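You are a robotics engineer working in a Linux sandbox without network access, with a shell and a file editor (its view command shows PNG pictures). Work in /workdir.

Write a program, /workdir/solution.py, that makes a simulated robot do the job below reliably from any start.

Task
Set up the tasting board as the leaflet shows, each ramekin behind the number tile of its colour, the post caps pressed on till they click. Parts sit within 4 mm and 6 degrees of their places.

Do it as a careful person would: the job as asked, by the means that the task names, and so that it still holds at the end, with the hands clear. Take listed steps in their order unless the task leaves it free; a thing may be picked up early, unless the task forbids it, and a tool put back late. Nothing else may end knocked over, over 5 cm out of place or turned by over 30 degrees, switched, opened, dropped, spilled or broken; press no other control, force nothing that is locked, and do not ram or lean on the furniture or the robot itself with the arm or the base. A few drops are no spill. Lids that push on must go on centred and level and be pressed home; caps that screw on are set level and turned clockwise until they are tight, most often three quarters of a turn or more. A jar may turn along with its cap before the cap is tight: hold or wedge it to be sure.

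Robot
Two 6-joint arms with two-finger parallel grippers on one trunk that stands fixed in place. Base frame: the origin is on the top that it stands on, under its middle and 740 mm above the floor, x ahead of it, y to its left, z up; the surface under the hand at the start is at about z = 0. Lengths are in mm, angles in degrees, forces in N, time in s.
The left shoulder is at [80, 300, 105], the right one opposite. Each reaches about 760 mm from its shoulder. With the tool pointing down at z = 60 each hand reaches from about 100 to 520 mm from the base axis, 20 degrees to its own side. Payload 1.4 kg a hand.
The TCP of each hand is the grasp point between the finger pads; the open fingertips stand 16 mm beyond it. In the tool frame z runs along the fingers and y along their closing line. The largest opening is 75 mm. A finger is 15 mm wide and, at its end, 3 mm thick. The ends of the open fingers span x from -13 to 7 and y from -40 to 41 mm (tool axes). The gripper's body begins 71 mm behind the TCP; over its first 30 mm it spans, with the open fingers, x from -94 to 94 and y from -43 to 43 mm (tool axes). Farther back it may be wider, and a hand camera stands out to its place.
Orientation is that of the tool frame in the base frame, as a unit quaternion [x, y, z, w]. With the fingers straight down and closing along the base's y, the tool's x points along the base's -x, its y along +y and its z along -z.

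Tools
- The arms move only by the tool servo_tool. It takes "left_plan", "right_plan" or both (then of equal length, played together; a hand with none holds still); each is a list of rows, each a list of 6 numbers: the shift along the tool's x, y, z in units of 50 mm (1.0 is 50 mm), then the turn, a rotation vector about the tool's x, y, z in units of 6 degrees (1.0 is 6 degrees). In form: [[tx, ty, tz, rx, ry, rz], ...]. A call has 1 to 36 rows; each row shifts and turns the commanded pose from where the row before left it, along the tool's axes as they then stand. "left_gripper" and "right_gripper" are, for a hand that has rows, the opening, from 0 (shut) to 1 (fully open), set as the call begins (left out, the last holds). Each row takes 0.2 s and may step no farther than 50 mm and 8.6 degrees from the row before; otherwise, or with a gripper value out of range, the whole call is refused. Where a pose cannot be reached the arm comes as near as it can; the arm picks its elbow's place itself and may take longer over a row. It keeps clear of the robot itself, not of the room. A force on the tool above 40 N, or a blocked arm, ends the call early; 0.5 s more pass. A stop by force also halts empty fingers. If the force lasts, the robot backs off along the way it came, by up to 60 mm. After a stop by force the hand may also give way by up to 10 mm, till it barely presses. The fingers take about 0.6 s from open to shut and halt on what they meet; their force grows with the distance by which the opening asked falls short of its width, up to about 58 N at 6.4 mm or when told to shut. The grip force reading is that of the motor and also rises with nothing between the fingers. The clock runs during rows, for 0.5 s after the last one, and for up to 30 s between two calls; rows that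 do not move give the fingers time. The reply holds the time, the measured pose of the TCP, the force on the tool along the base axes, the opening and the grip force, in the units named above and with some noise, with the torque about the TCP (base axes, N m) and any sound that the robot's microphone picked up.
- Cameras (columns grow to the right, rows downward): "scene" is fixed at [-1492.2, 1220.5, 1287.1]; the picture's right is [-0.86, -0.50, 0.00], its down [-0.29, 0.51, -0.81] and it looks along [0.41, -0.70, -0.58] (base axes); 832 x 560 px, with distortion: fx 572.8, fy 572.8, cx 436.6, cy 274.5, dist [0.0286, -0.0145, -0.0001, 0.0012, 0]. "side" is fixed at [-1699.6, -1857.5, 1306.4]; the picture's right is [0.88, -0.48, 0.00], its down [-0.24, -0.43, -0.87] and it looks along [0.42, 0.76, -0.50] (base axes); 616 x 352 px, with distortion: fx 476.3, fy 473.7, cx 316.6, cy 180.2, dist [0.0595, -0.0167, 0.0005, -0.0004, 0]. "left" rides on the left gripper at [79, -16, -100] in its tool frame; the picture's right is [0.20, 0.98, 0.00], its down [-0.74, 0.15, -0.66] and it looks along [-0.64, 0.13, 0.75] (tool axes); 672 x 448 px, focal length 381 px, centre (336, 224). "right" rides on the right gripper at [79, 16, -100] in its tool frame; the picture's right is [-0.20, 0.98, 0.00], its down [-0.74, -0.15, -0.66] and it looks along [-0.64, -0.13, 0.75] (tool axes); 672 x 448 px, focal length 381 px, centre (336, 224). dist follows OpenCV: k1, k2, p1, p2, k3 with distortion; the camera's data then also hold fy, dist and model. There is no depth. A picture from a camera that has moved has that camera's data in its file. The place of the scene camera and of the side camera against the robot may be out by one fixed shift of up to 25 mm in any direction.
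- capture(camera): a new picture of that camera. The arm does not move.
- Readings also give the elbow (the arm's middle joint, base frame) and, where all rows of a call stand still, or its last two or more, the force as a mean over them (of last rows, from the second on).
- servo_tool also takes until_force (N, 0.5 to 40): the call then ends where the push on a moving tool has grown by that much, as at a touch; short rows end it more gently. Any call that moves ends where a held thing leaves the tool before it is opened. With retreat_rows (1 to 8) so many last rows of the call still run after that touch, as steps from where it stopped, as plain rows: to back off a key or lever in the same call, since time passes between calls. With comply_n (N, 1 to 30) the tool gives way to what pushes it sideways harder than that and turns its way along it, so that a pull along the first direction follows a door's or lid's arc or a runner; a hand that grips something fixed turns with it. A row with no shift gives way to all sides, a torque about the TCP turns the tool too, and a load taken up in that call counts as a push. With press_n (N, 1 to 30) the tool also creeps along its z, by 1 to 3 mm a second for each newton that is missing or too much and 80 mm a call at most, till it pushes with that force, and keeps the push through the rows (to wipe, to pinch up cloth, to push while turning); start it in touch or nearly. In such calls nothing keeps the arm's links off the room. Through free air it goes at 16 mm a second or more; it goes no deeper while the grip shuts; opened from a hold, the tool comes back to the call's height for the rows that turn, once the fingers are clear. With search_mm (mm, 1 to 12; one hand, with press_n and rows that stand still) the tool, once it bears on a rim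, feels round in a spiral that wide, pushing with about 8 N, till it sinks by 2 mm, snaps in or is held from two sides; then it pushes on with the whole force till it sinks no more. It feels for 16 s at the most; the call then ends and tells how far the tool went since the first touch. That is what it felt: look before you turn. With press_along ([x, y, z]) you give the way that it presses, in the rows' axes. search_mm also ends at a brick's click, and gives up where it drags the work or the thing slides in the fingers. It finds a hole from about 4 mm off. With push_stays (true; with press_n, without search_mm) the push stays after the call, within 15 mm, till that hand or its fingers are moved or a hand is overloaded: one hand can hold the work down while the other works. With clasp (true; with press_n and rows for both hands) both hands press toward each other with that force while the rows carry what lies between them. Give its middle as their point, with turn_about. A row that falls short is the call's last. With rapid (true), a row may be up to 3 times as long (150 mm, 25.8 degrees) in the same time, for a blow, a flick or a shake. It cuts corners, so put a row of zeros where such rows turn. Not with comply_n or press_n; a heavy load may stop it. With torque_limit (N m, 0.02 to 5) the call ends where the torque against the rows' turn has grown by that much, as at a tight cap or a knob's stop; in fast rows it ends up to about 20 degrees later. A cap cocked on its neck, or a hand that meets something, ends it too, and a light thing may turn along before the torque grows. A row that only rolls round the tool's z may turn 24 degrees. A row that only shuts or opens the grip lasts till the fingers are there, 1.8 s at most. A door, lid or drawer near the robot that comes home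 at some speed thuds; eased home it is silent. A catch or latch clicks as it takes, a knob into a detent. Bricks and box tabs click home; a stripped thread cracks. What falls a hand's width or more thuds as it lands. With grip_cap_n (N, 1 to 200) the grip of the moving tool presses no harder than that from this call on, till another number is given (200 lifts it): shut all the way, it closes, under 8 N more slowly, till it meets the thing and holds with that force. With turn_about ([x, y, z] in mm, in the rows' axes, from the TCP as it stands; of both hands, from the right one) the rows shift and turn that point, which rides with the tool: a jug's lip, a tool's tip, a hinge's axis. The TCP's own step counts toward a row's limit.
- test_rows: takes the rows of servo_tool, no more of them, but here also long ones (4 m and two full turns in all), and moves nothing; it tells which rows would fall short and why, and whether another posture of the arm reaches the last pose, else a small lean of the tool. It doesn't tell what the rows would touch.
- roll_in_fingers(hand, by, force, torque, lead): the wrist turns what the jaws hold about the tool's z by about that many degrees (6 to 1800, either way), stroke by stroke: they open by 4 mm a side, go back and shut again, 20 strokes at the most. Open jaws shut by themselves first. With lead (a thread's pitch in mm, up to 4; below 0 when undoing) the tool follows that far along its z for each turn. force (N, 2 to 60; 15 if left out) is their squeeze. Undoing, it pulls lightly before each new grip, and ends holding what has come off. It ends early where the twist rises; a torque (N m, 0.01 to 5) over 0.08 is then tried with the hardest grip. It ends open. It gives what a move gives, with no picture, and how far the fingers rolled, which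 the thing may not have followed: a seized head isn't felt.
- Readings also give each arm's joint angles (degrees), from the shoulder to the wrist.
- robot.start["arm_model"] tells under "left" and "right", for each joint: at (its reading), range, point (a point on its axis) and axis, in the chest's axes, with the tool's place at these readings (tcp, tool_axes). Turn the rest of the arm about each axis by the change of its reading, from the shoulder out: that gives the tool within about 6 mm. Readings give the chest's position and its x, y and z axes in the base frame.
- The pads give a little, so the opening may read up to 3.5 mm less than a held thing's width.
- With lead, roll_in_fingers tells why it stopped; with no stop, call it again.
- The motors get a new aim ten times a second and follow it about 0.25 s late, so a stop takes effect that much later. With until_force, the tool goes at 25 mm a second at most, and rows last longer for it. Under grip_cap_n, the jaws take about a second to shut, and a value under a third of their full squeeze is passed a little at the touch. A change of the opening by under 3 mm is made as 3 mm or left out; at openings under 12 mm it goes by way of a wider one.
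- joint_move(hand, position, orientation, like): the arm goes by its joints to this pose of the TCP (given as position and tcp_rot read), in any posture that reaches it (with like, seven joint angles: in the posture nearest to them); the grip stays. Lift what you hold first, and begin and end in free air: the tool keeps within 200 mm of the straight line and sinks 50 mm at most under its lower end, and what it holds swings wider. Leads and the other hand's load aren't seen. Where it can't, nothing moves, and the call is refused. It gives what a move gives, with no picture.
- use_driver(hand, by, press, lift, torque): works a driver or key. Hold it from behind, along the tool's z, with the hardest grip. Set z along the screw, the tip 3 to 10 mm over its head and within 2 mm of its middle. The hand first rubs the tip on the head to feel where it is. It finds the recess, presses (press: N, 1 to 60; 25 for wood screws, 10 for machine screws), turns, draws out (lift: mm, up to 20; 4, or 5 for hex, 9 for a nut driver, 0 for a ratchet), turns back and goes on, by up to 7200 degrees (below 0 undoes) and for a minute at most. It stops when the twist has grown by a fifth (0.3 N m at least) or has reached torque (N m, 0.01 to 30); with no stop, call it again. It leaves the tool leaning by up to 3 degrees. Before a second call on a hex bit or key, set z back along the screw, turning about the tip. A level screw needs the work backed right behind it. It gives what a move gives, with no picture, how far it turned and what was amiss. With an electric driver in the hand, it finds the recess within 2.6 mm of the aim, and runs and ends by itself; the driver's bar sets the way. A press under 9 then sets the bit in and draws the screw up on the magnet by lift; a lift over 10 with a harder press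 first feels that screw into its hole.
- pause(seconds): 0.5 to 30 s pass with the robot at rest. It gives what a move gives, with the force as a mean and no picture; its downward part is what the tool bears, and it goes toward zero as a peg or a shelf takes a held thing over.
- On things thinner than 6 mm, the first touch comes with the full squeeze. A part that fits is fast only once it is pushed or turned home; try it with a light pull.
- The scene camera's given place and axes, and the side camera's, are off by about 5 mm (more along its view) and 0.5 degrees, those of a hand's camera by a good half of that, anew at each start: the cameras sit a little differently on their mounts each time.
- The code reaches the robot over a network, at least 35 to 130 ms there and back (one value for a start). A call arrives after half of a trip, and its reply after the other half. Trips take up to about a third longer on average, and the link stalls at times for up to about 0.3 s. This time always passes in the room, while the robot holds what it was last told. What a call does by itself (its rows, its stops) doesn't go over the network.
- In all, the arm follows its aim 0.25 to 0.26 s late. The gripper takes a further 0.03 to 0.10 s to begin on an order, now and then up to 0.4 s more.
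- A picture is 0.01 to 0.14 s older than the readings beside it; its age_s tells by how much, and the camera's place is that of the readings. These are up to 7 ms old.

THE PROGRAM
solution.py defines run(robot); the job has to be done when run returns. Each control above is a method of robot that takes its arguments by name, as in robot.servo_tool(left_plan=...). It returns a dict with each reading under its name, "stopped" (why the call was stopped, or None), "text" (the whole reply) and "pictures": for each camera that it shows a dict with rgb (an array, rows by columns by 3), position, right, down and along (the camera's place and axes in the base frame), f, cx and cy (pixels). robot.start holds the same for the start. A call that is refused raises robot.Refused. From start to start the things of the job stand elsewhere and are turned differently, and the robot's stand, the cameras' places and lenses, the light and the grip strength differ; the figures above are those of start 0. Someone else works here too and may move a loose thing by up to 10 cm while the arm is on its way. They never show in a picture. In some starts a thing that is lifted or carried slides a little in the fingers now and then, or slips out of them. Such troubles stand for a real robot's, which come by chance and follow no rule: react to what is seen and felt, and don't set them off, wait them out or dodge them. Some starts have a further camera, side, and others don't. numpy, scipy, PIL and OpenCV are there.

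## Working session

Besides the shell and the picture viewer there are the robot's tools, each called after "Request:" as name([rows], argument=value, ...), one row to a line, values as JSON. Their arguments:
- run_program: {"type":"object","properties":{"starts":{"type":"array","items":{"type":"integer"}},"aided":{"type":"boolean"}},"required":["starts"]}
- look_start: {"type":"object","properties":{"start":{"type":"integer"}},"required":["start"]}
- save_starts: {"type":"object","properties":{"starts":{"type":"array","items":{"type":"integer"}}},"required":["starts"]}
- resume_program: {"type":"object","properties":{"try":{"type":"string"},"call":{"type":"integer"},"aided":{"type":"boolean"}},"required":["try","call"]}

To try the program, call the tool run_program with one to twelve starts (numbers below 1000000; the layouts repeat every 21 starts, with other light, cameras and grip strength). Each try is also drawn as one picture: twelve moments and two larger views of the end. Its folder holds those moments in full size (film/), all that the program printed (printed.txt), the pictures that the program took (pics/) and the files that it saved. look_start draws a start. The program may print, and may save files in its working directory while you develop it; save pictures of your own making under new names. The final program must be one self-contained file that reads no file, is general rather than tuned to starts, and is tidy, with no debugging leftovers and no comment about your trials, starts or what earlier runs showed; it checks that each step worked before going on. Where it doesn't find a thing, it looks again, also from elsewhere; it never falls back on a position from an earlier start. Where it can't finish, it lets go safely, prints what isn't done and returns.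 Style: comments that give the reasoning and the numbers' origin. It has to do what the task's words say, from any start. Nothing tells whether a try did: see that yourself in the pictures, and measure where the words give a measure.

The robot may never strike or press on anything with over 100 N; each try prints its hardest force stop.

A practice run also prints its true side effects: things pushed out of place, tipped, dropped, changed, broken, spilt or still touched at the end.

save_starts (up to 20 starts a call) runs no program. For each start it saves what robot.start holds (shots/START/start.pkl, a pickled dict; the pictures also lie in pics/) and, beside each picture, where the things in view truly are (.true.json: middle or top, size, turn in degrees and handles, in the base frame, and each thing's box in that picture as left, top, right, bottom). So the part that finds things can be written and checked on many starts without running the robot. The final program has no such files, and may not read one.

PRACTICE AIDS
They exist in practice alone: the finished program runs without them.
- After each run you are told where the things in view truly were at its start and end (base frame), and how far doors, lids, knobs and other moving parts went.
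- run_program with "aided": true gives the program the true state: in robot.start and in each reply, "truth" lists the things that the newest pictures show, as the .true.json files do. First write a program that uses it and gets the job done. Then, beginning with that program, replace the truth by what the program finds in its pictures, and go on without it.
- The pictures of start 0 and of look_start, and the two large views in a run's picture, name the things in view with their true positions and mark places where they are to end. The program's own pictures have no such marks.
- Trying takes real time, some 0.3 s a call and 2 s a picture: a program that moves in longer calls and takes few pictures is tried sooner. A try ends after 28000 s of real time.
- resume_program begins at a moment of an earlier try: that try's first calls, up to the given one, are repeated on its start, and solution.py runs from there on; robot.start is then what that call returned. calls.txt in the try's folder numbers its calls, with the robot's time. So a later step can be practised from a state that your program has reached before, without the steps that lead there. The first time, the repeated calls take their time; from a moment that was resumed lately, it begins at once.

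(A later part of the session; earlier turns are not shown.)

```bash
cd /workdir && cat > dev/pk.sh <<'EOF'
#!/bin/bash
# pk.sh run from to : only looks, truths and the state after each peck
awk -v a=$2 -v b=$3 '$1>=a && $1<=b' /workdir/runs/$1/log.txt | awk '/peck ->/{print prev, $4} /LOOK|truth|MISHAP/{print} {prev=$0}' | sed -E 's/ dq\[[^]]*\]//; s/ err\[[^]]*\]//; s/ follow n.//; s/ F \[[^]]*\]//; s/(LOOK . [^ ]+ [^ ]+ [^ ]+ [^ ]+) .* (E\[)/\1 \2/; s/ +/ /g; s/truth in board/T/; s/(\.[0-9])[0-9]/\1/g; s/ sig.*//' | cut -c1-${4:-150}
EOF
chmod +x dev/pk.sh; dev/pk.sh 020_start8 165 235; echo ...; dev/pk.sh 020_start8 293 330
```

```text
169 LOOK l board:63/63 ramekin0:51/52 post:114/130 E[2.0 -3.4 27.5 | -1.3 -0.2 -0.2]
169 T [-154. 49. 80.] yaw 89.0 est [-154.1 49.5 80.4]
171 LOOK l board:56/56 ramekin0:56/57 post:115/128 E[0.9 1.1 20.7 | 0.6 -0.5 0.1]
171 T [-156. 52. 73.] yaw 90.0 est [-155.4 52.7 73.6]
173 LOOK r board:127/133 rail:80/88 ramekin2:68/84 ramekin1:69/76 E[1.0 1.0 20.8 | 0.7 -0.5 0.0]
173 T [-156. 52. 73.] yaw 90.0 est [-155.4 52.5 73.7]
182 l E[-0.5 -0.5 10.8 | -0.7 0.1 0.0] False
188 l E[-0.4 -0.2 11.7 | -0.5 0.0 0.0] False
199 l E[-1.1 0.3 11.5 | -0.6 0.0 0.3] False
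201 LOOK l board:59/58 ramekin0:57/57~ post:116/128 E[0.5 1.0 19.5 | 0.3 -0.4 0.2]
201 T [-156. 52. 72.] yaw 90.0 est [-155.7 52.7 72.4 ]
203 LOOK r board:116/117 tile2:80/94 rail:82/90 ramekin1:71/78 E[0.5 0.9 19.4 | 0.7 -0.3 0.1]
203 T [-156. 52. 72.] yaw 90.0 est [-155.7 52.3 72.3]
207 l E[0.6 -0.5 13.7 | -0.2 -0.2 -0.3] False
211 l E[-0.9 -0.2 10.7 | -0.4 0.2 -0.4] False
214 l E[0.4 0.0 13.8 | -0.0 -0.3 -0.3] False
216 LOOK l ramekin0:58/58 board:59/59 post:119/130 E[2.6 1.0 20.3 | 0.4 -0.8 -0.5]
216 T [-154. 52. 73.] yaw 89.0 est [-154.0 52.6 73.2]
218 LOOK r board:118/119 tile2:82/93 rail:84/91 ramekin1:71/78 E[2.8 0.7 20.4 | 0.9 -0.8 -0.6]
218 T [-154. 52. 73.] yaw 89.0 est [-153.7 52.0 73.3]
220 l E[0.2 -0.8 11.3 | -0.3 0.0 -0.2] False
224 l E[-0.4 -0.3 11.8 | -0.2 -0.0 0.0] False
232 l E[0.5 -0.3 13.9 | -0.1 -0.4 -0.1] False
234 LOOK l ramekin0:58/60 board:55/56 post:117/128 E[1.2 -0.2 17.1 | -0.1 -0.6 -0.1]
234 T [-156. 51. 70.] yaw 90.0 est [-155.2 51.8 70.0]
...
293 l E[-2.1 0.8 14.2 | 0.0 -0.0 -0.0] False
293 MISHAP the post doesn't go in
298 LOOK l board:58/58 ramekin0:46/54 post:122/130 E[-6.4 -3.1 22.7 | -0.7 0.1 1.0]
298 T [-163. 49. 75.] yaw 91.0 est [-162.3 49.4 75.6]
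301 LOOK l board:58/58 ramekin0:43/56 post:116/129 E[0.5 0.6 20.3 | 0.3 -0.7 -0.2]
301 T [-156. 52. 73.] yaw 89.0 est [-156.0 52.4 73.2]
303 LOOK r board:79/79 ramekin1:59/74 ramekin0:46/62 ramekin2:46/46 E[0.4 0.7 20.3 | 0.7 -0.7 -0.3]
303 T [-156. 52. 73.] yaw 89.0 est [-156.1 52.1 73.2]
307 l E[-0.2 -0.8 11.2 | -0.5 -0.2 -0.0] False
309 l E[-0.7 0.0 13.1 | -0.2 -0.4 0.1] False
314 l E[-0.8 -0.3 12.9 | -0.3 -0.5 0.2] False
316 LOOK l ramekin0:46/55 board:55/55 post:116/130 E[0.2 0.6 19.8 | 0.3 -0.9 0.2]
316 T [-157. 52. 72.] yaw 90.0 est [-156.5 52.3 72.7]
318 LOOK r board:84/87 ramekin0:62/81 rail:63/69 ramekin1:27/41 E[0.2 0.6 19.6 | 0.3 -1.0 0.2]
318 T [-157. 52. 72.] yaw 90.0 est [-156.5 52.4 72.5]
322 l E[-0.3 -0.8 9.7 | -1.0 -0.4 -0.1] True
326 LOOK l ramekin0:61/86 board:37/40 post:92/106 E[-0.1 -2.3 1.1 | 0.4 -0.8 0.4]
326 T [-157. 51. 53.] yaw 90.0 est [-156.7 49.2 54.0]
330 LOOK l post:90/91 board:29/29 E[-0.0 0.0 0.0 | 0.1 -0.4 0.1]
330 T [-157. 52. 53.] yaw 90.0 est [-156.3 51.9 52.9]
```

```bash
cd /workdir && awk '$1>=180 && $1<=325' runs/020_start8/log.txt | awk '/peck ->/{print p3; print prev, $4} {p3=p2; p2=prev; prev=$0}' | sed -E 's/ follow n.//; s/ +/ /g; s/0\. /0 /g' | awk 'NR%2==1{sub(/dq.*E\[/,"E[")} {print}' | head -24 | cut -c1-140; python3 - <<'EOF'
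import cv2,numpy as np
a=[cv2.imread(f'/workdir/runs/020_start8/ov/{n}.jpg') for n in (201,203)]
cv2.imwrite('/workdir/view/a.png',np.hstack([cv2.resize(x,None,fx=.55,fy=.55,interpolation=cv2.INTER_AREA) for x in a]))
EOF
```

```text
181 l E[0.13 1.61 21.17 | 0.77 -0.47 0.12]
182 l dq[0 2.51 0 0 0 0 ] err[-0.04 -0.85 0.11 -0.11 0.01 -0.01] F [-2 0 2] E[-0.51 -0.54 10.82 | -0.72 0.17 0.09] False
187 l E[0.22 0.96 20.76 | 0.62 -0.47 0.07]
188 l dq[0 2.45 0 0 0 0 ] err[ 0.01 -0.96 0.11 -0.3 -0.02 0.01] F [-1 1 2] E[-0.49 -0.27 11.70 | -0.59 0.07 0.09] False
198 l E[0.76 1.44 22.27 | 0.92 -0.63 0.16]
199 l dq[0 2.69 0 0 0 0 ] err[ 0.2 -0.87 0.02 -0.16 0.08 0.04] F [-1 0 2] E[-1.15 0.30 11.52 | -0.61 0.01 0.33] False
206 l E[1.12 0.56 19.18 | 0.54 -0.61 -0.34]
207 l dq[0 2.19 0 0 0 0 ] err[-0.01 -1.32 0.07 -0.06 -0.01 -0.01] F [-3 0 4] E[0.67 -0.59 13.79 | -0.24 -0.27 -0.34] False
210 l E[0.39 1.54 20.04 | 0.90 -0.32 -0.58]
211 l dq[0 2.32 0 0 0 0 ] err[ 0.07 -0.88 0.17 -0.17 0.04 -0.01] F [-2 -1 2] E[-0.90 -0.22 10.73 | -0.42 0.22 -0.49] False
213 l E[1.26 1.39 19.94 | 0.88 -0.70 -0.38]
214 l dq[0 2.31 0 0 0 0 ] err[ 0.04 -1.35 0.1 -0.07 0.03 0 ] F [-4 2 3] E[0.47 0.09 13.80 | -0.02 -0.34 -0.35] False
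219 l E[0.78 0.88 20.51 | 0.96 -0.46 -0.19]
220 l dq[0 2.41 0 0 0 0 ] err[-0.04 -0.94 0.11 -0.17 0.03 -0.01] F [-1 0 3] E[0.24 -0.87 11.35 | -0.33 0.09 -0.22] False
223 l E[0.70 1.70 22.04 | 1.22 -0.72 0.05]
224 l dq[0 2.65 0 0 0 0 ] err[ 0.04 -1.03 0.12 -0.09 0.04 0.01] F [-2 0 3] E[-0.49 -0.36 11.80 | -0.28 -0.08 0.09] False
231 l E[1.08 0.77 20.02 | 0.76 -0.81 -0.16]
232 l dq[0 2.33 0 0 0 0 ] err[-0.01 -1.34 0.08 -0.12 0 -0.01] F [-1 1 5] E[0.58 -0.35 13.91 | -0.10 -0.44 -0.15] False
237 l E[-0.73 0.47 17.44 | 0.26 -0.23 0.15]
238 l dq[0 1.91 0 0 0 0 ] err[ 0.02 -1.31 0.17 -0.14 0.1 0 ] F [-2 -1 3] E[-1.13 -0.62 13.21 | -0.32 -0.03 0.13] False
243 l E[1.16 2.60 21.84 | 1.16 -0.91 0.04]
244 l dq[0 2.61 0 0 0 0 ] err[-0.01 -1.25 0.09 -0.05 -0.02 -0.08] F [-2 0 4] E[0.37 0.80 13.27 | -0.09 -0.40 0.12] False
248 l E[1.05 -0.78 18.85 | 0.28 -1.00 -0.06]
249 l dq[0 2.14 0 0 0 0 ] err[-0.01 -1.42 0.12 -0.12 0.01 0 ] F [-3 0 3] E[0.65 -1.82 14.13 | -0.37 -0.72 -0.06] False
```

View /workdir/view/a.png

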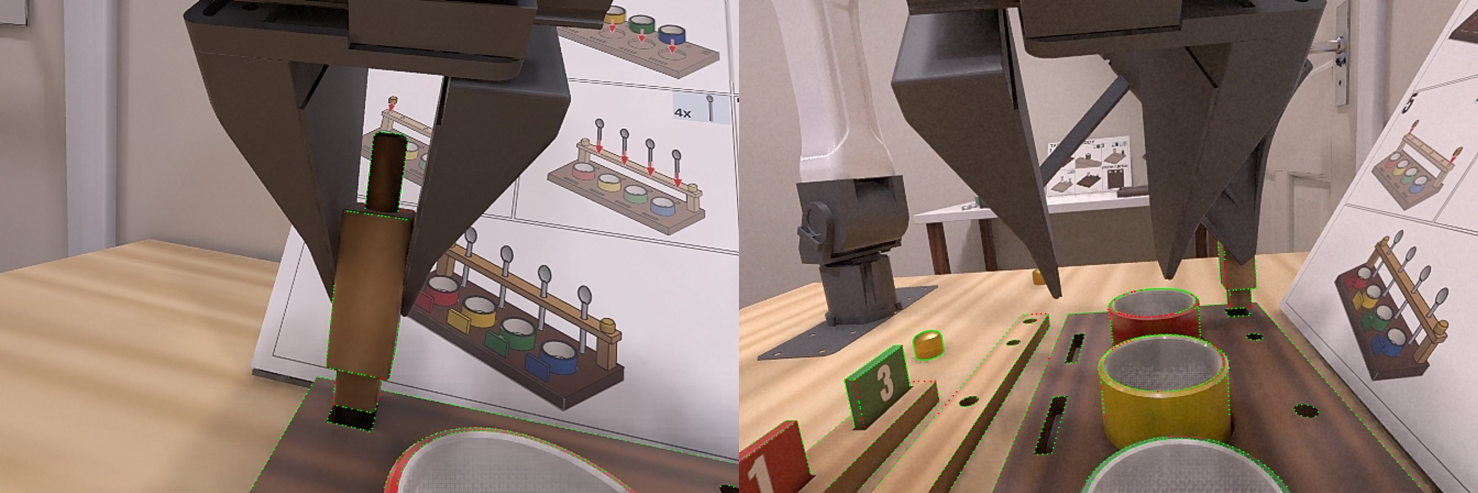

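```bash
cd /workdir && ls src dev && wc src/* && cat src/head.txt && cat src/a_geom.py src/b_arm.py
```

```text
dev:
__pycache__
brief.sh
build.py
crop.py
data.py
ed.py
errm.py
exp1.py
fake.py
fing.py
fit0.py
harness.py
kin.py
lib0.py
logw.py
mont.py
mv.py
off.py
ov0.py
par.sh
pk.sh
shapefit.py
smoke.py
stiff.py
stub.py
summ.py
t1.py
t10.py
t11.py
t12.py
t13.py
t14.py
t15.py
t16.py
t17.py
t18.py
t19.py
t2.py
t20.py
t21.py
t22.py
t23.py
t24.py
t25.py
t26.py
t27.py
t28.py
t29.py
t3.py
t30.py
t31.py
t32.py
t33.py
t34.py
t35.py
t36.py
t37.py
t38.py
t39.py
t4.py
t40.py
t41.py
t5.py
t6.py
t7.py
t8.py
t9.py
tri0.py
truth.py
v1.py

src:
__pycache__
a_geom.py
b_arm.py
c_shapes.py
d_sight.py
e_world.py
f_plan.py
g_scout.py
h_job.py
head.txt
      0       0       0 src/__pycache__
    181    1048    7368 src/a_geom.py
     99     697    5437 src/b_arm.py
    260    1874   14314 src/c_shapes.py
    194    1414   11331 src/d_sight.py
    304    1837   14811 src/e_world.py
    143    1229    8865 src/f_plan.py
    327    2211   18560 src/g_scout.py
    539    3447   29280 src/h_job.py
     18     114     764 src/head.txt
   2065   13871  110730 totalwc: src/__pycache__: Is a directory
```

```bash
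cd /workdir && cat src/h_job.py
```

```text
from g_scout import *
from collections import Counter
from heapq import heappop, heappush


# ---------------------------------------------------------------- the job

class Place:
    """Where a part can stand: at the pose T on a parent. On its way down it has to enter a hole,
    or go onto a peg, at each of the heights in gates."""

    def __init__(self, kind, parent, T, gates=(), colour=None):
        self.kind, self.parent, self.T, self.gates, self.colour = kind, parent, T, gates, colour
        self.rise = max(gates, default=0) + 12


# The points of each part that have to hit their mark, by how many mm they may miss it, and by how
# many degrees the part may lean.
AIMS = {"ramekin": ([[0, 0, 0]], 0.6, 1.5), "post": ([[-7, -7, 0], [7, 7, 0]], 0.3, 1.5),
        "rail": ([[-POST_X, 0, 0], [POST_X, 0, 0]], 0.55, 0.5), "cap": ([[0, 0, 0]], 0.45, 1.5),
        "spoon": ([[0, 0, 0]], 0.4, 0.7), "tile": ([[-20, 0, 0], [20, 0, 0]], 0.35, 1.5)}
# How deep the parts sit in their stands.
SUNK = {"post": 14, "spoon": 27, "tile": 9}
# The ways in which a fallen part may come to rest: tipped by so many degrees, its axis that high.
RESTS = {kind: [pose([0, 0, z], turn(0, a * DEG)) @ pose([0, 0, -SHAPES[kind].centre[2] * (a != 0)]) for a, z in ways]
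         for kind, ways in dict(ramekin=[(0, 0), (90, 26.7)], post=[(0, 0), (90, 10)], rail=[(0, 0)],
                                cap=[(0, 0), (90, 10.3)], spoon=[(90, 4)], tile=[(0, 0), (90, 3)]).items()}


class Job(Scout):
    def __init__(self, robot):
        super().__init__(robot)
        self.steps, self.tried, self.trouble = {}, Counter(), None
        # Of the carry that is under way: where from, where to, and the place that the part is in.
        self.origin = self.target = self.inside = None

    def places(self):
        """The leaflet's steps, in its order."""
        board = self.board
        return {"ramekin": [Place("ramekin", board, flat(x, RECESS_Y, 16), (8,), k) for k, x in enumerate(COLUMNS)],
                "post": [Place("post", board, flat(x, RAIL_Y, 10), (14,)) for x in (-POST_X, POST_X)],
                "rail": [Place("rail", board, flat(0, RAIL_Y, 74), (22,))],
                "cap": [Place("cap", board, flat(x, RAIL_Y, 86), (10,)) for x in (-POST_X, POST_X)],
                "spoon": [Place("spoon", board, flat(x, RAIL_Y, 16), (70, 8)) for x in COLUMNS],
                "tile": [Place("tile", board, flat(x, SLOT_Y, 15), (9,), k) for k, x in enumerate(COLUMNS)]}

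    def goal(self, part, place, like=None):
        """The place's pose, turned as far as the part's symmetry allows towards the pose like."""
        T, turns = self.pose(place), TURNS[part.kind]
        R = T[:3, :3].T @ (self.world.where(part) if like is None else like)[:3, :3]
        spin = np.arctan2(R[1, 0] - R[0, 1], R[0, 0] + R[1, 1])
        return T @ flat(0, 0, 0, np.round(spin * turns / (2 * np.pi)) * 2 * np.pi / turns if turns else spin)

    def error(self, part, place):
        """The part's shift and turn from its place, in the place's axes."""
        return offset(self.goal(part, place), self.world.where(part))

    def sits(self, part, place):
        error = self.error(part, place)
        return not part.lost and np.linalg.norm(error[:3]) < 3.5 and np.linalg.norm(error[3:]) < 6 * DEG

    def height(self, part, place):
        """How far the part still stands above its place, at its higher end."""
        keys = AIMS[part.kind][0]
        return (apply(self.world.where(part), keys) - apply(self.goal(part, place), keys))[:, 2].max()

    def pose(self, place):
        return self.world.where(place.parent) @ place.T

    def home(self, part):
        """The place that a part is in now."""
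        if part.seat:
            return part.seat
        if part.parent and part.parent.kind.endswith("stand"):
            return Place(part.kind, part.parent, part.T, (SUNK[part.kind],))
        over = [p for p in self.steps[part.kind] if np.linalg.norm(self.error(part, p) * [1, 1, 0, 20, 20, 0]) < 10]
        return Place(part.kind, part.parent, part.T, over[0].gates if over else ())

    def vacant(self, place):
        return all(t.lost or isinstance(t.parent, Hand) or np.linalg.norm((self.world.where(t) - self.pose(place))[:2, 3]) > 20
                   for t in self.world.all(place.kind))

    def berths(self, part, spins=(0,)):
        """The places in the stand that such parts come in."""
        return [Place(part.kind, stand, seat @ flat(0, 0, 0, a * DEG), (SUNK[part.kind],))
                for stand in self.world.all(part.kind + " stand") for seat in SEATS[part.kind] for a in spins]

    def stops(self, part):
        """Places to put a part down on its way, to take it anew with another grip or hand."""
        world = self.world
        if part.kind == "spoon":  # it can't stand by itself, but it can be turned in its stand
            return self.berths(part, (0, 45, 90, 135))
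        space = Space(world, self.hands[0], [part], other=False)
        T = np.array([flat(x, y, 0, heading(self.board.T)) for x in range(170, 480, 30) for y in range(-270, 280, 30)])
        gap = space.solids.gaps(part.shape, raised(T, 30), 40), Solids(world.placed([part])).gaps(part.shape, T, 40)
        T = T[(gap[0] > 5) & (gap[1] > 18)]
        return [Place(part.kind, None, U) for U in T[world.rng.permutation(len(T))[:30]]]

    def plan(self, kind):
        """Searches (A*) for the easiest series of carries that gets all parts of a kind to their
        places. Returns the first: hand, part, grip and where to; or None if they are all there."""
        world, parts, goals = self.world, self.world.all(kind), self.steps[kind]
        known, stops, start = {}, [], tuple(self.home(part) for part in parts)
        # A grip that has been tried on a part before counts against itself, and a little against its hand.
        worn = np.array([[[self.tried[part, hand, grip.name] for grip in GRIPS[kind]] for hand in self.hands] for part in parts])
        worn = 0.5 * worn + 0.3 * worn.sum(2, keepdims=True) ** 2

        def ways(place, others):
            T = self.pose(place)
            near = frozenset(p for p in others if np.linalg.norm((self.pose(p) - T)[:3, 3]) < 170)
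            if (place, near) not in known:
                extra = [(None, SHAPES[kind], self.pose(p)) for p in near]
                spaces = [Space(world, hand, parts, other=False, fence=False, extra=extra) for hand in self.hands]
                costs, tools = zip(*[stances(space, parts[0], T, place.rise, GRIPS[kind]) for space in spaces])
                known[place, near] = np.array(costs), np.array(tools)
            return known[place, near]

        def carries(i, state, places):
            others = state[:i] + state[i + 1:]
            take, tools = ways(state[i], others)
            for place in places if np.isfinite(take.min()) else ():
                if place is not state[i] and all(np.linalg.norm((self.pose(p) - self.pose(place))[:3, 3]) > 40 for p in others):
                    cost = take + ways(place, others)[0] + worn[i]
                    h, k = np.unravel_index(cost.argmin(), cost.shape)
                    grip = copy(GRIPS[kind][k])
                    grip.tool = inv(self.goal(parts[i], state[i])) @ tools[h, k]
                    if np.isfinite(cost[h, k]):  # any carry has its risk, and every gate adds to it
                        yield cost[h, k] + 2.5 + len(place.gates), (self.hands[h], parts[i], grip, place)

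        for greed in (7, 20):  # the cost expected for each part that is left; the second finds long series sooner
            heap, count, done = [(0, 0, 0, start, None)], 0, set()
            while heap and len(done) < 200:
                _, _, spent, state, first = heappop(heap)
                wrong = [place not in goals or place.colour != part.colour for part, place in zip(parts, state)]
                key = frozenset(zip((part.colour for part in parts), state))
                if not any(wrong):
                    return first
                if key in done:
                    continue
                done.add(key)
                for i, part in enumerate(parts):
                    if wrong[i] or kind == "spoon":  # a spoon may have to move on to a hole farther off
                        options = list(carries(i, state, [p for p in goals if p.colour == part.colour]))
                        if wrong[i] and all(cost > 9 for cost, _ in options):
                            stops = stops or self.stops(part)
                            options += carries(i, state, stops)
                        for cost, carry in options:
                            left, count = sum(wrong) - wrong[i] + (carry[3] not in goals), count + 1
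                            heappush(heap, (spent + cost + greed * left, count, spent + cost,
                                            state[:i] + (carry[3],) + state[i + 1:], first or carry))
        raise Trouble(f"no way is found to get every {kind} to its place")

    def steer(self, hand, wanted, mm, deg, tries=3):
        """Corrects the tool's pose until it is that near to wanted()."""
        for _ in range(tries):
            error = offset(wanted(), self.world.where(hand))
            if np.linalg.norm(error[:3]) < mm and np.linalg.norm(error[3:]) < deg * DEG:
                return
            self.slide(hand, wanted(), mm=12)

    def regain(self, thing):
        """Finds a thing again that isn't seen where it should be: first the stand or board that
        holds it, within a hand's width and a bit, and then the thing itself."""
        root = thing.line()[-1]
        if root.kind not in RESTS:
            if self.inspect(root) < 0.6:
                region = root.T[:2, 3] + [[-130, -130], [130, 130]]
                try:
                    self.find(root, self.views[-2:], region, heading(root.T) + np.radians([-60, 60]))
                finally:
                    root.lost, root.misses = False, 0
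            if root is thing or self.inspect(thing) > 0.45:
                thing.misses = 0
                return
        self.seek(thing, self.views[-1:])

    def seek(self, part, views):
        """Finds a part that has fallen or been moved: in a hole near by, or lying or standing on
        the table or on the board. Each search that fails makes the next one wider."""
        world = self.world
        world.attach(part, None)
        part.lost, part.seat, part.misses = True, None, 0
        middle, reach = apply(part.T, part.shape.centre)[:2], 130 + 110 * self.tried[part]
        self.tried[part] += 1
        for place in self.steps[part.kind] + self.berths(part):
            if np.linalg.norm(self.error(part, place)[:2]) < 15 and self.vacant(place):
                before = world.save()
                part.T, part.parent, part.lost = inv(world.where(place.parent)) @ self.goal(part, place), place.parent, False
                world.reset(part, doubt(1.5, 3, 3, 2))
                self.inspect(part)
                heights = [0, place.gates[-1] / 2, place.gates[-1]]
                found, sought = world.choose(part, [raised(inv(place.parent.T) @ self.goal(part, place), z) for z in heights],
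                                             doubt(2, 4, 10, 1.5), self.views[-1:])
                if found > max(20, 0.68 * sought):
                    break
                world.restore(before)
                part.parent, part.lost = None, True
        else:
            rests = [raised(rest, z) for rest in RESTS[part.kind] for z in (0, BOARD_TOP)]
            self.find(part, views, middle + [[-reach, -reach], [reach, reach]], [-np.pi, np.pi], rests)
        self.tried[part] = 0

    def take(self, hand, part, grip):
        world = self.world
        tool = lambda: world.where(part) @ grip.tool
        away = lambda: backed(tool(), apply(world.where(part), part.shape.corners)[:, 2].max())
        self.tried[part, hand, grip.name] += 1
        self.origin = self.home(part)
        self.travel(hand, hand.ik(away()), 150, [hand.ik(tool())], grip.opening)
        part.misses = 0
        self.look(hand)
        if not part.misses:
            self.steer(hand, away, 4, 2)
            self.slide(hand, raised(tool(), 5), mm=16)
            self.look(hand)
        if part.misses:
            part.misses = 2
            self.slide(hand, away(), mm=16)
            raise Trouble(f"the {part.kind} isn't where it was")
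        self.steer(hand, tool, 1.2, 1.2)
        self.play(hand, "grip", 0, 60)
        if not -5 < hand.width - grip.width < 3:
            part.misses = 2
            self.let_go(hand, part, grip.opening)
            raise Trouble(f"the fingers missed the {part.kind}")
        # The pads draw the part to their middle and square it up; a spoon's bowl may stay askew.
        world.attach(part, hand)
        askew = (5 if part.kind == "spoon" else 0.5) * DEG
        world.loosen(part, carried(np.diag(np.square([0.3, 2, 0.3, 0.04, 0.01, 0.04])), part.T))
        to_tool = adjoint(inv(grip.tool))
        world.measure(hand, part, inv(grip.tool), to_tool.T @ np.diag([0, 0.3 ** -2, 0, askew ** -2, 0, askew ** -2]) @ to_tool)
        part.seat, part.grip, self.inside = None, grip, self.origin
        self.draw_out(hand, part)

    def draw_out(self, hand, part):
        """Lifts the held part straight out of the place that it is in."""
        place, self.inside = self.inside, None
        self.slide(hand, raised(self.world.where(hand), max(3, place.rise - self.height(part, place))), mm=8, free=False)
        self.play(hand, "ease")
        if place.parent:
            self.world.loosen(place.parent, 0.1 * self.slack(place.parent))

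    def let_go(self, hand, part, opening):
        """Opens the fingers without a push left in the arm, and backs them off the part."""
        self.play(hand, "ease")
        self.play(hand, "grip", opening)
        top = apply(self.world.where(part), part.shape.corners)[:, 2].max()
        self.slide(hand, backed(self.world.where(hand), top), mm=16)

    def blur(self, part, place):
        """The covariance, in the base's axes, of the least sure of the points that are to hit
        their mark, and that point in the part's frame."""
        H, R = self.world.between(place.parent, part)[1], self.world.where(part)[:3, :3]
        moves = [(R @ adjoint(pose(np.negative(key)))[:3] @ H, key) for key in AIMS[part.kind][0]]
        return max(((M @ self.world.P @ M.T, key) for M, key in moves), key=lambda item: item[0].trace())

    def watch(self, hand, part, place, gate):
        """Has the other hand look at the part's foot and its mark from where that tells most."""
        spread, key = self.blur(part, place)
        foot = part.shape.surface[part.shape.surface[:, 2] > 1]
        foot = foot[np.argsort(np.linalg.norm(foot - key, axis=1))[:24]]
        goal = self.goal(part, place)
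        mark = apply(raised(goal, gate), key)
        points = np.vstack([apply(self.world.where(part), foot), apply(raised(goal, gate + 0.5), foot[::2] * [1, 1, 0])])

        def worth(camera, visible):
            ray = mark - camera[:3, 3]
            across = (np.eye(3) - np.outer(unit(ray), unit(ray))) / (0.0007 ** 2 * ray @ ray)  # a quarter pixel
            left = np.linalg.inv(np.linalg.inv(spread + 0.04 * np.eye(3)) + across)
            return visible(points).mean() ** 2 / np.sqrt(left.diagonal() @ [1, 1, 0.3])

        return self.peer(mark, worth, 150, 330, [self.world.other(hand)], postures=self.last_postures(hand, part, goal))

    @staticmethod
    def last_postures(hand, part, goal):
        """The arm's postures with the part at that goal, and after backing off it."""
        tool = goal @ inv(part.T)
        return hand.ik(np.array([tool, backed(tool, apply(goal, part.shape.corners)[:, 2].max())]))

    def sway(self, part, place, gate):
        """How far the pegs or the rail's hole that make a gate stand off their nominal place, for
        each of the part's key points: the posts lean a little in their sockets."""
        world, goal, out = self.world, self.goal(part, place), []
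        guides = [t for t in world.all("rail" if part.kind == "spoon" else "post") if t.seat and place.T[2, 3] + gate > 80]
        for mark in apply(raised(goal, gate), AIMS[part.kind][0]):
            guide = min(guides, key=lambda t: np.linalg.norm(world.where(t)[:3, 3] - mark), default=None)
            out.append(apply(world.where(guide) @ inv(self.goal(guide, guide.seat)), mark) - mark if guide else 0 * mark)
        return (np.array(out) @ goal[:3, :3]).clip(-2.5, 2.5) * [1, 1, 0]

    def landing(self, hand, part, place, height, joints, bias=0):
        """The posture, changed in those joints alone, that puts the part at that height over its
        place; by how much its key points then miss their marks, and how many degrees it is askew."""
        q, keys = hand.true(), np.array(AIMS[part.kind][0], float)
        goal = raised(self.goal(part, place), height)
        marks = apply(goal, keys + bias)
        for _ in range(4):
            T = hand.fk(q) @ part.T
            points, askew = apply(T, keys), rotvec(goal[:3, :3] @ T[:3, :3].T) * [1, 1, 0.3]
            J = np.array([hand.chain.jacobian(q, p) for p in points])
            A, b = [J[:, 2].mean(0)], [(marks - points)[:, 2].mean()]
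            if len(joints) > 1:  # a degree of tilt counts as much as a tenth of a millimetre
                A += [*J[:, :2].reshape(-1, 6), *(hand.chain.screws(q)[3:] * [[6], [6], [1.8]])]
                b += [*(marks - points)[:, :2].ravel(), *(6 * askew)]
            q[joints] += np.linalg.lstsq(np.array(A)[:, joints], b, rcond=None)[0]
        return q, np.abs(marks - points)[:, :2].max(), np.linalg.norm(askew) / DEG

    def hover(self, hand, part, place, gate):
        """Raises the shoulder till the part is clear of the gate. It moves in jerks of up to a degree."""
        for _ in range(3):
            if self.height(part, place) < gate + 2.5 + (part.kind == "rail"):
                self.move(hand, [self.landing(hand, part, place, gate + 1, [1])[0] - [0, 0.8 * DEG, 0, 0, 0, 0]], mm=5)

    def aim(self, hand, part, place, gate, bias, fine):
        """Aims the hovering part with the wrist, whose joints move most smoothly, and with the whole
        arm only if it would end askew. Every move lands about 0.7 mm off by chance, so it is
        repeated till the readings show a lucky one."""
        lean = AIMS[part.kind][2]
        for ease in np.linspace(1, 2, 9):
            self.hover(hand, part, place, gate)
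            _, miss, askew = self.landing(hand, part, place, gate, [1], bias)
            if miss < fine * ease and askew < (lean + 0.2) * ease:
                return
            q, _, askew = self.landing(hand, part, place, gate, [1, 3, 4, 5], bias)
            q[1] = hand.true()[1]
            if askew > lean * ease or self.height(part, place) > gate + 16:
                q = self.landing(hand, part, place, gate + 1, list(range(6)), bias)[0] - [0, 0.8 * DEG, 0, 0, 0, 0]
                self.slide(hand, hand.fk(q), mm=12)
            else:
                self.move(hand, [q])

    def peck(self, hand, part, place, gate):
        """Lowers the part through a gate with the shoulder alone, as each further joint would add
        its own jerk. The arm is so soft that a miss only rests the part on the rim, with about
        4 N. Tells if it went in."""
        depth = 12 if part.kind == "rail" else 8
        self.move(hand, [self.landing(hand, part, place, gate - depth, [1])[0]], mm=2.5, free=False)
        return self.height(part, place) < gate - 3.5

    def thread(self, hand, part, place, gate):
        """Gets the held part through a gate. After misses the aim is scattered, as widely as the
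        pictures leave open and in a widening spiral, and every few tries it is taken anew."""
        world, (keys, fine, _) = self.world, AIMS[part.kind]
        for attempt in range(18):
            if attempt % 3 == 0:
                self.aim(hand, part, place, gate, 0, 2)
                self.jolted(hand, part, place)
                self.look(hand)
                if part.kind != "ramekin" or attempt:
                    self.watch(hand, part, place, gate)
                if place.parent.misses > 1:
                    raise Trouble(f"the {place.parent.kind} isn't where it was")
            H = world.between(place.parent, part)[1]
            x = world.rng.multivariate_normal(np.zeros(6), H @ world.P @ H.T, check_valid="ignore") * (attempt > 1)
            bias = turn(2, 2.4 * attempt)[0] * 0.09 * attempt + (x[:3] + np.cross(x[3:], keys)) * [1, 1, 0]
            self.aim(hand, part, place, gate, self.sway(part, place, gate) + bias, fine)
            if self.peck(hand, part, place, gate):
                return
        raise Trouble(f"the {part.kind} doesn't go in")

    def jolted(self, hand, part, place):
        """After a touch, the arm may have bent unseen, and the part and its place may have shifted."""
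        self.world.P[hand.slots[18:], hand.slots[18:]] += (0.1 * DEG) ** 2
        self.world.loosen(part, 0.03 * self.slack(part))
        if place.parent:
            self.world.loosen(place.parent, 0.003 * self.slack(place.parent))

    def stance(self, hand, part, place):
        """How awkward it is to put the part there as it is held, and its pose there."""
        part.grip.tool = inv(part.T)
        costs, tools = stances(Space(self.world, hand, other=False, fence=False), part, self.pose(place), place.rise, [part.grip])
        return costs[0], tools[0] @ part.T

    def put(self, hand, part, place):
        world = self.world
        self.tried[part, place] += 1
        cost, like = self.stance(hand, part, place)
        if np.isinf(cost):
            raise Trouble(f"the {part.kind} can't be put there as it is held")
        over = lambda height: raised(self.goal(part, place, like), height) @ inv(part.T)
        self.travel(hand, hand.ik(over(place.rise)), 0, self.last_postures(hand, part, like))
        world.loosen(part, 0.1 * self.slack(part))
        self.look(hand)
        if place.parent and place.parent.misses:
            place.parent.misses = 2
            raise Trouble(f"the {place.parent.kind} isn't where it was")
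        self.inside, hand.arm.clicked = place, False
        for gate in place.gates:
            self.thread(hand, part, place, gate)
        self.slide(hand, over(-1), mm=4, free=False)
        self.play(hand, "push", apply(world.where(part), part.shape.centre), 4)
        final = place in self.steps[part.kind]
        if part.kind == "cap" and final:
            self.press(hand, part, place)
        elif self.height(part, place) > 1.5:
            self.play(hand, "push", apply(world.where(part), part.shape.centre), 9)
        self.play(hand, "ease")
        self.jolted(hand, part, place)
        self.look(hand)
        if place.gates and self.height(part, place) > 3:
            raise Trouble(f"the {part.kind} doesn't go all the way down")
        world.attach(part, place.parent)
        self.inside = None
        if final:
            part.T, part.seat = inv(self.board.T) @ self.goal(part, place), place
        else:
            world.loosen(part, self.slack(part))
        self.let_go(hand, part, part.grip.opening)
        self.look(hand)

    def press(self, hand, part, place):
        """Leans ever harder on a cap till it clicks. If it doesn't, the fingertips may have come
        down on the rail, so they take it anew higher up."""
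        if self.height(part, place) > 5:
            raise Trouble("the cap isn't on its peg")
        for attempt in range(2):
            if attempt and not hand.arm.clicked:
                self.world.attach(part, self.board)
                self.play(hand, "grip", part.grip.opening)
                self.slide(hand, raised(self.world.where(hand), 4))
                self.play(hand, "grip", 0, 60)
                self.world.attach(part, hand)
            for newtons in (9, 14, 19, 24, 28, 32):
                if not hand.arm.clicked:
                    self.play(hand, "push", self.world.where(part)[:3, 3], newtons)
            self.play(hand, "ease")

    def unload(self, hand, part):
        """Gets a part out of the hand after a mishap: to where it was going if that is worth
        another try, else back to where it came from, else to any safe place."""
        if self.inside:
            self.draw_out(hand, part)
        self.refresh()
        for place in [self.target, self.origin] + self.stops(part):
            if self.tried[part, place] < 3 and self.vacant(place) and np.isfinite(self.stance(hand, part, place)[0]):
                return self.put(hand, part, place)
        self.set_down(hand, part)

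    def set_down(self, hand, part):
        """The last resort: lowers a part onto a free spot of the table however it is held."""
        world, space = self.world, Space(self.world, hand, other=False)
        tool = raised(world.where(hand), 25 - apply(world.where(part), part.shape.corners)[:, 2].min())
        spots = world.rng.uniform([180, -330, 0], [420, 330, 0], (300, 3)) - hand.chain.base
        swing = np.arctan2(spots[:, 1], spots[:, 0]) - hand.true()[0]
        Q = hand.ik(pose(hand.chain.base + spots + [0, 0, tool[2, 3]], turn(2, swing) @ tool[:3, :3]))
        Q = Q[hand.room(Q) > 8]
        self.travel(hand, Q[space.clearance(Q, reach=40).argmax()])
        self.slide(hand, raised(world.where(hand), -26), mm=4, free=False)
        world.attach(part, None)
        part.lost = True
        self.let_go(hand, part, part.grip.opening)

    def refresh(self):
        """Finds whatever has fallen, or has been missed in two looks running."""
        for thing in self.world.things:
            if thing.lost:
                self.seek(thing, [])
            elif thing.misses > 1 and not thing.seat and not thing.line()[-1].parent:
                self.regain(thing)

    def recover(self):
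        """Brings the job back to where the hands are empty and all things are accounted for."""
        for hand in self.hands:
            part = self.world.load(hand)
            if part:  # a stop halts the fingers, so only shutting them anew tells if they still hold it
                self.play(hand, "grip", 0, 60)
            if part and hand.width < 2:
                self.world.attach(part, None)
                part.lost, self.inside = True, None
                self.slide(hand, raised(self.world.where(hand), 15))
            elif part:
                self.unload(hand, part)
        self.refresh()

    def step(self, kind):
        """Carries parts till all of the kind are in place, and tells if they are."""
        mishaps = 0
        for _ in range(40):
            try:
                self.recover()
                carry = self.plan(kind)
                if carry is None:
                    return True
                hand, part, grip, self.target = carry
                self.tried[part, self.target] = 0
                self.take(hand, part, grip)
                self.put(hand, part, self.target)
            except (Trouble, ValueError) as trouble:  # a pose beyond the arm's length gives a ValueError
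                self.trouble, mishaps = trouble, mishaps + 1
                if mishaps > 10:
                    break
        return False

    def review(self):
        """Looks once more at every part on the board, and tells if all are as they should be."""
        parts = [thing for thing in self.world.things if thing.seat]
        for part in parts:
            part.misses = 1
        for part in parts:
            if part.misses and self.inspect(part, 3) < 0.35:
                self.seek(part, self.views[-3:])
            if part.seat and not self.sits(part, part.seat):
                self.inspect(part)
                part.seat = part.seat if self.sits(part, part.seat) else None
        return all(part.seat for part in parts)

    def work(self):
        self.survey()
        self.steps = self.places()
        for _ in range(3):
            if not all(self.step(kind) for kind in self.steps) or self.review():
                break

    def finish(self):
        """Leaves the hands empty and clear of everything, and tells what isn't done."""
        for hand in sorted(self.hands, key=lambda hand: not self.world.load(hand)):
            for _ in range(3):
                try:
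                    if self.world.load(hand):
                        if self.inside:
                            self.draw_out(hand, self.world.load(hand))
                        self.set_down(hand, self.world.load(hand))
                    self.make_room(hand)
                    break
                except (Trouble, ValueError) as trouble:
                    self.trouble = trouble
        left = {kind: len(places) - sum(bool(t.seat) for t in self.world.all(kind)) for kind, places in self.steps.items()}
        if left and not any(left.values()):
            print("The tasting board is set up.")
        else:
            print("Not in place:", ", ".join(f"{kind} x {n}" for kind, n in left.items() if n) or "any part", f"({self.trouble}).")


def run(robot):
    job = Job(robot)
    try:
        job.work()
    except (Trouble, ValueError) as trouble:
        job.trouble = trouble
    job.finish()
```

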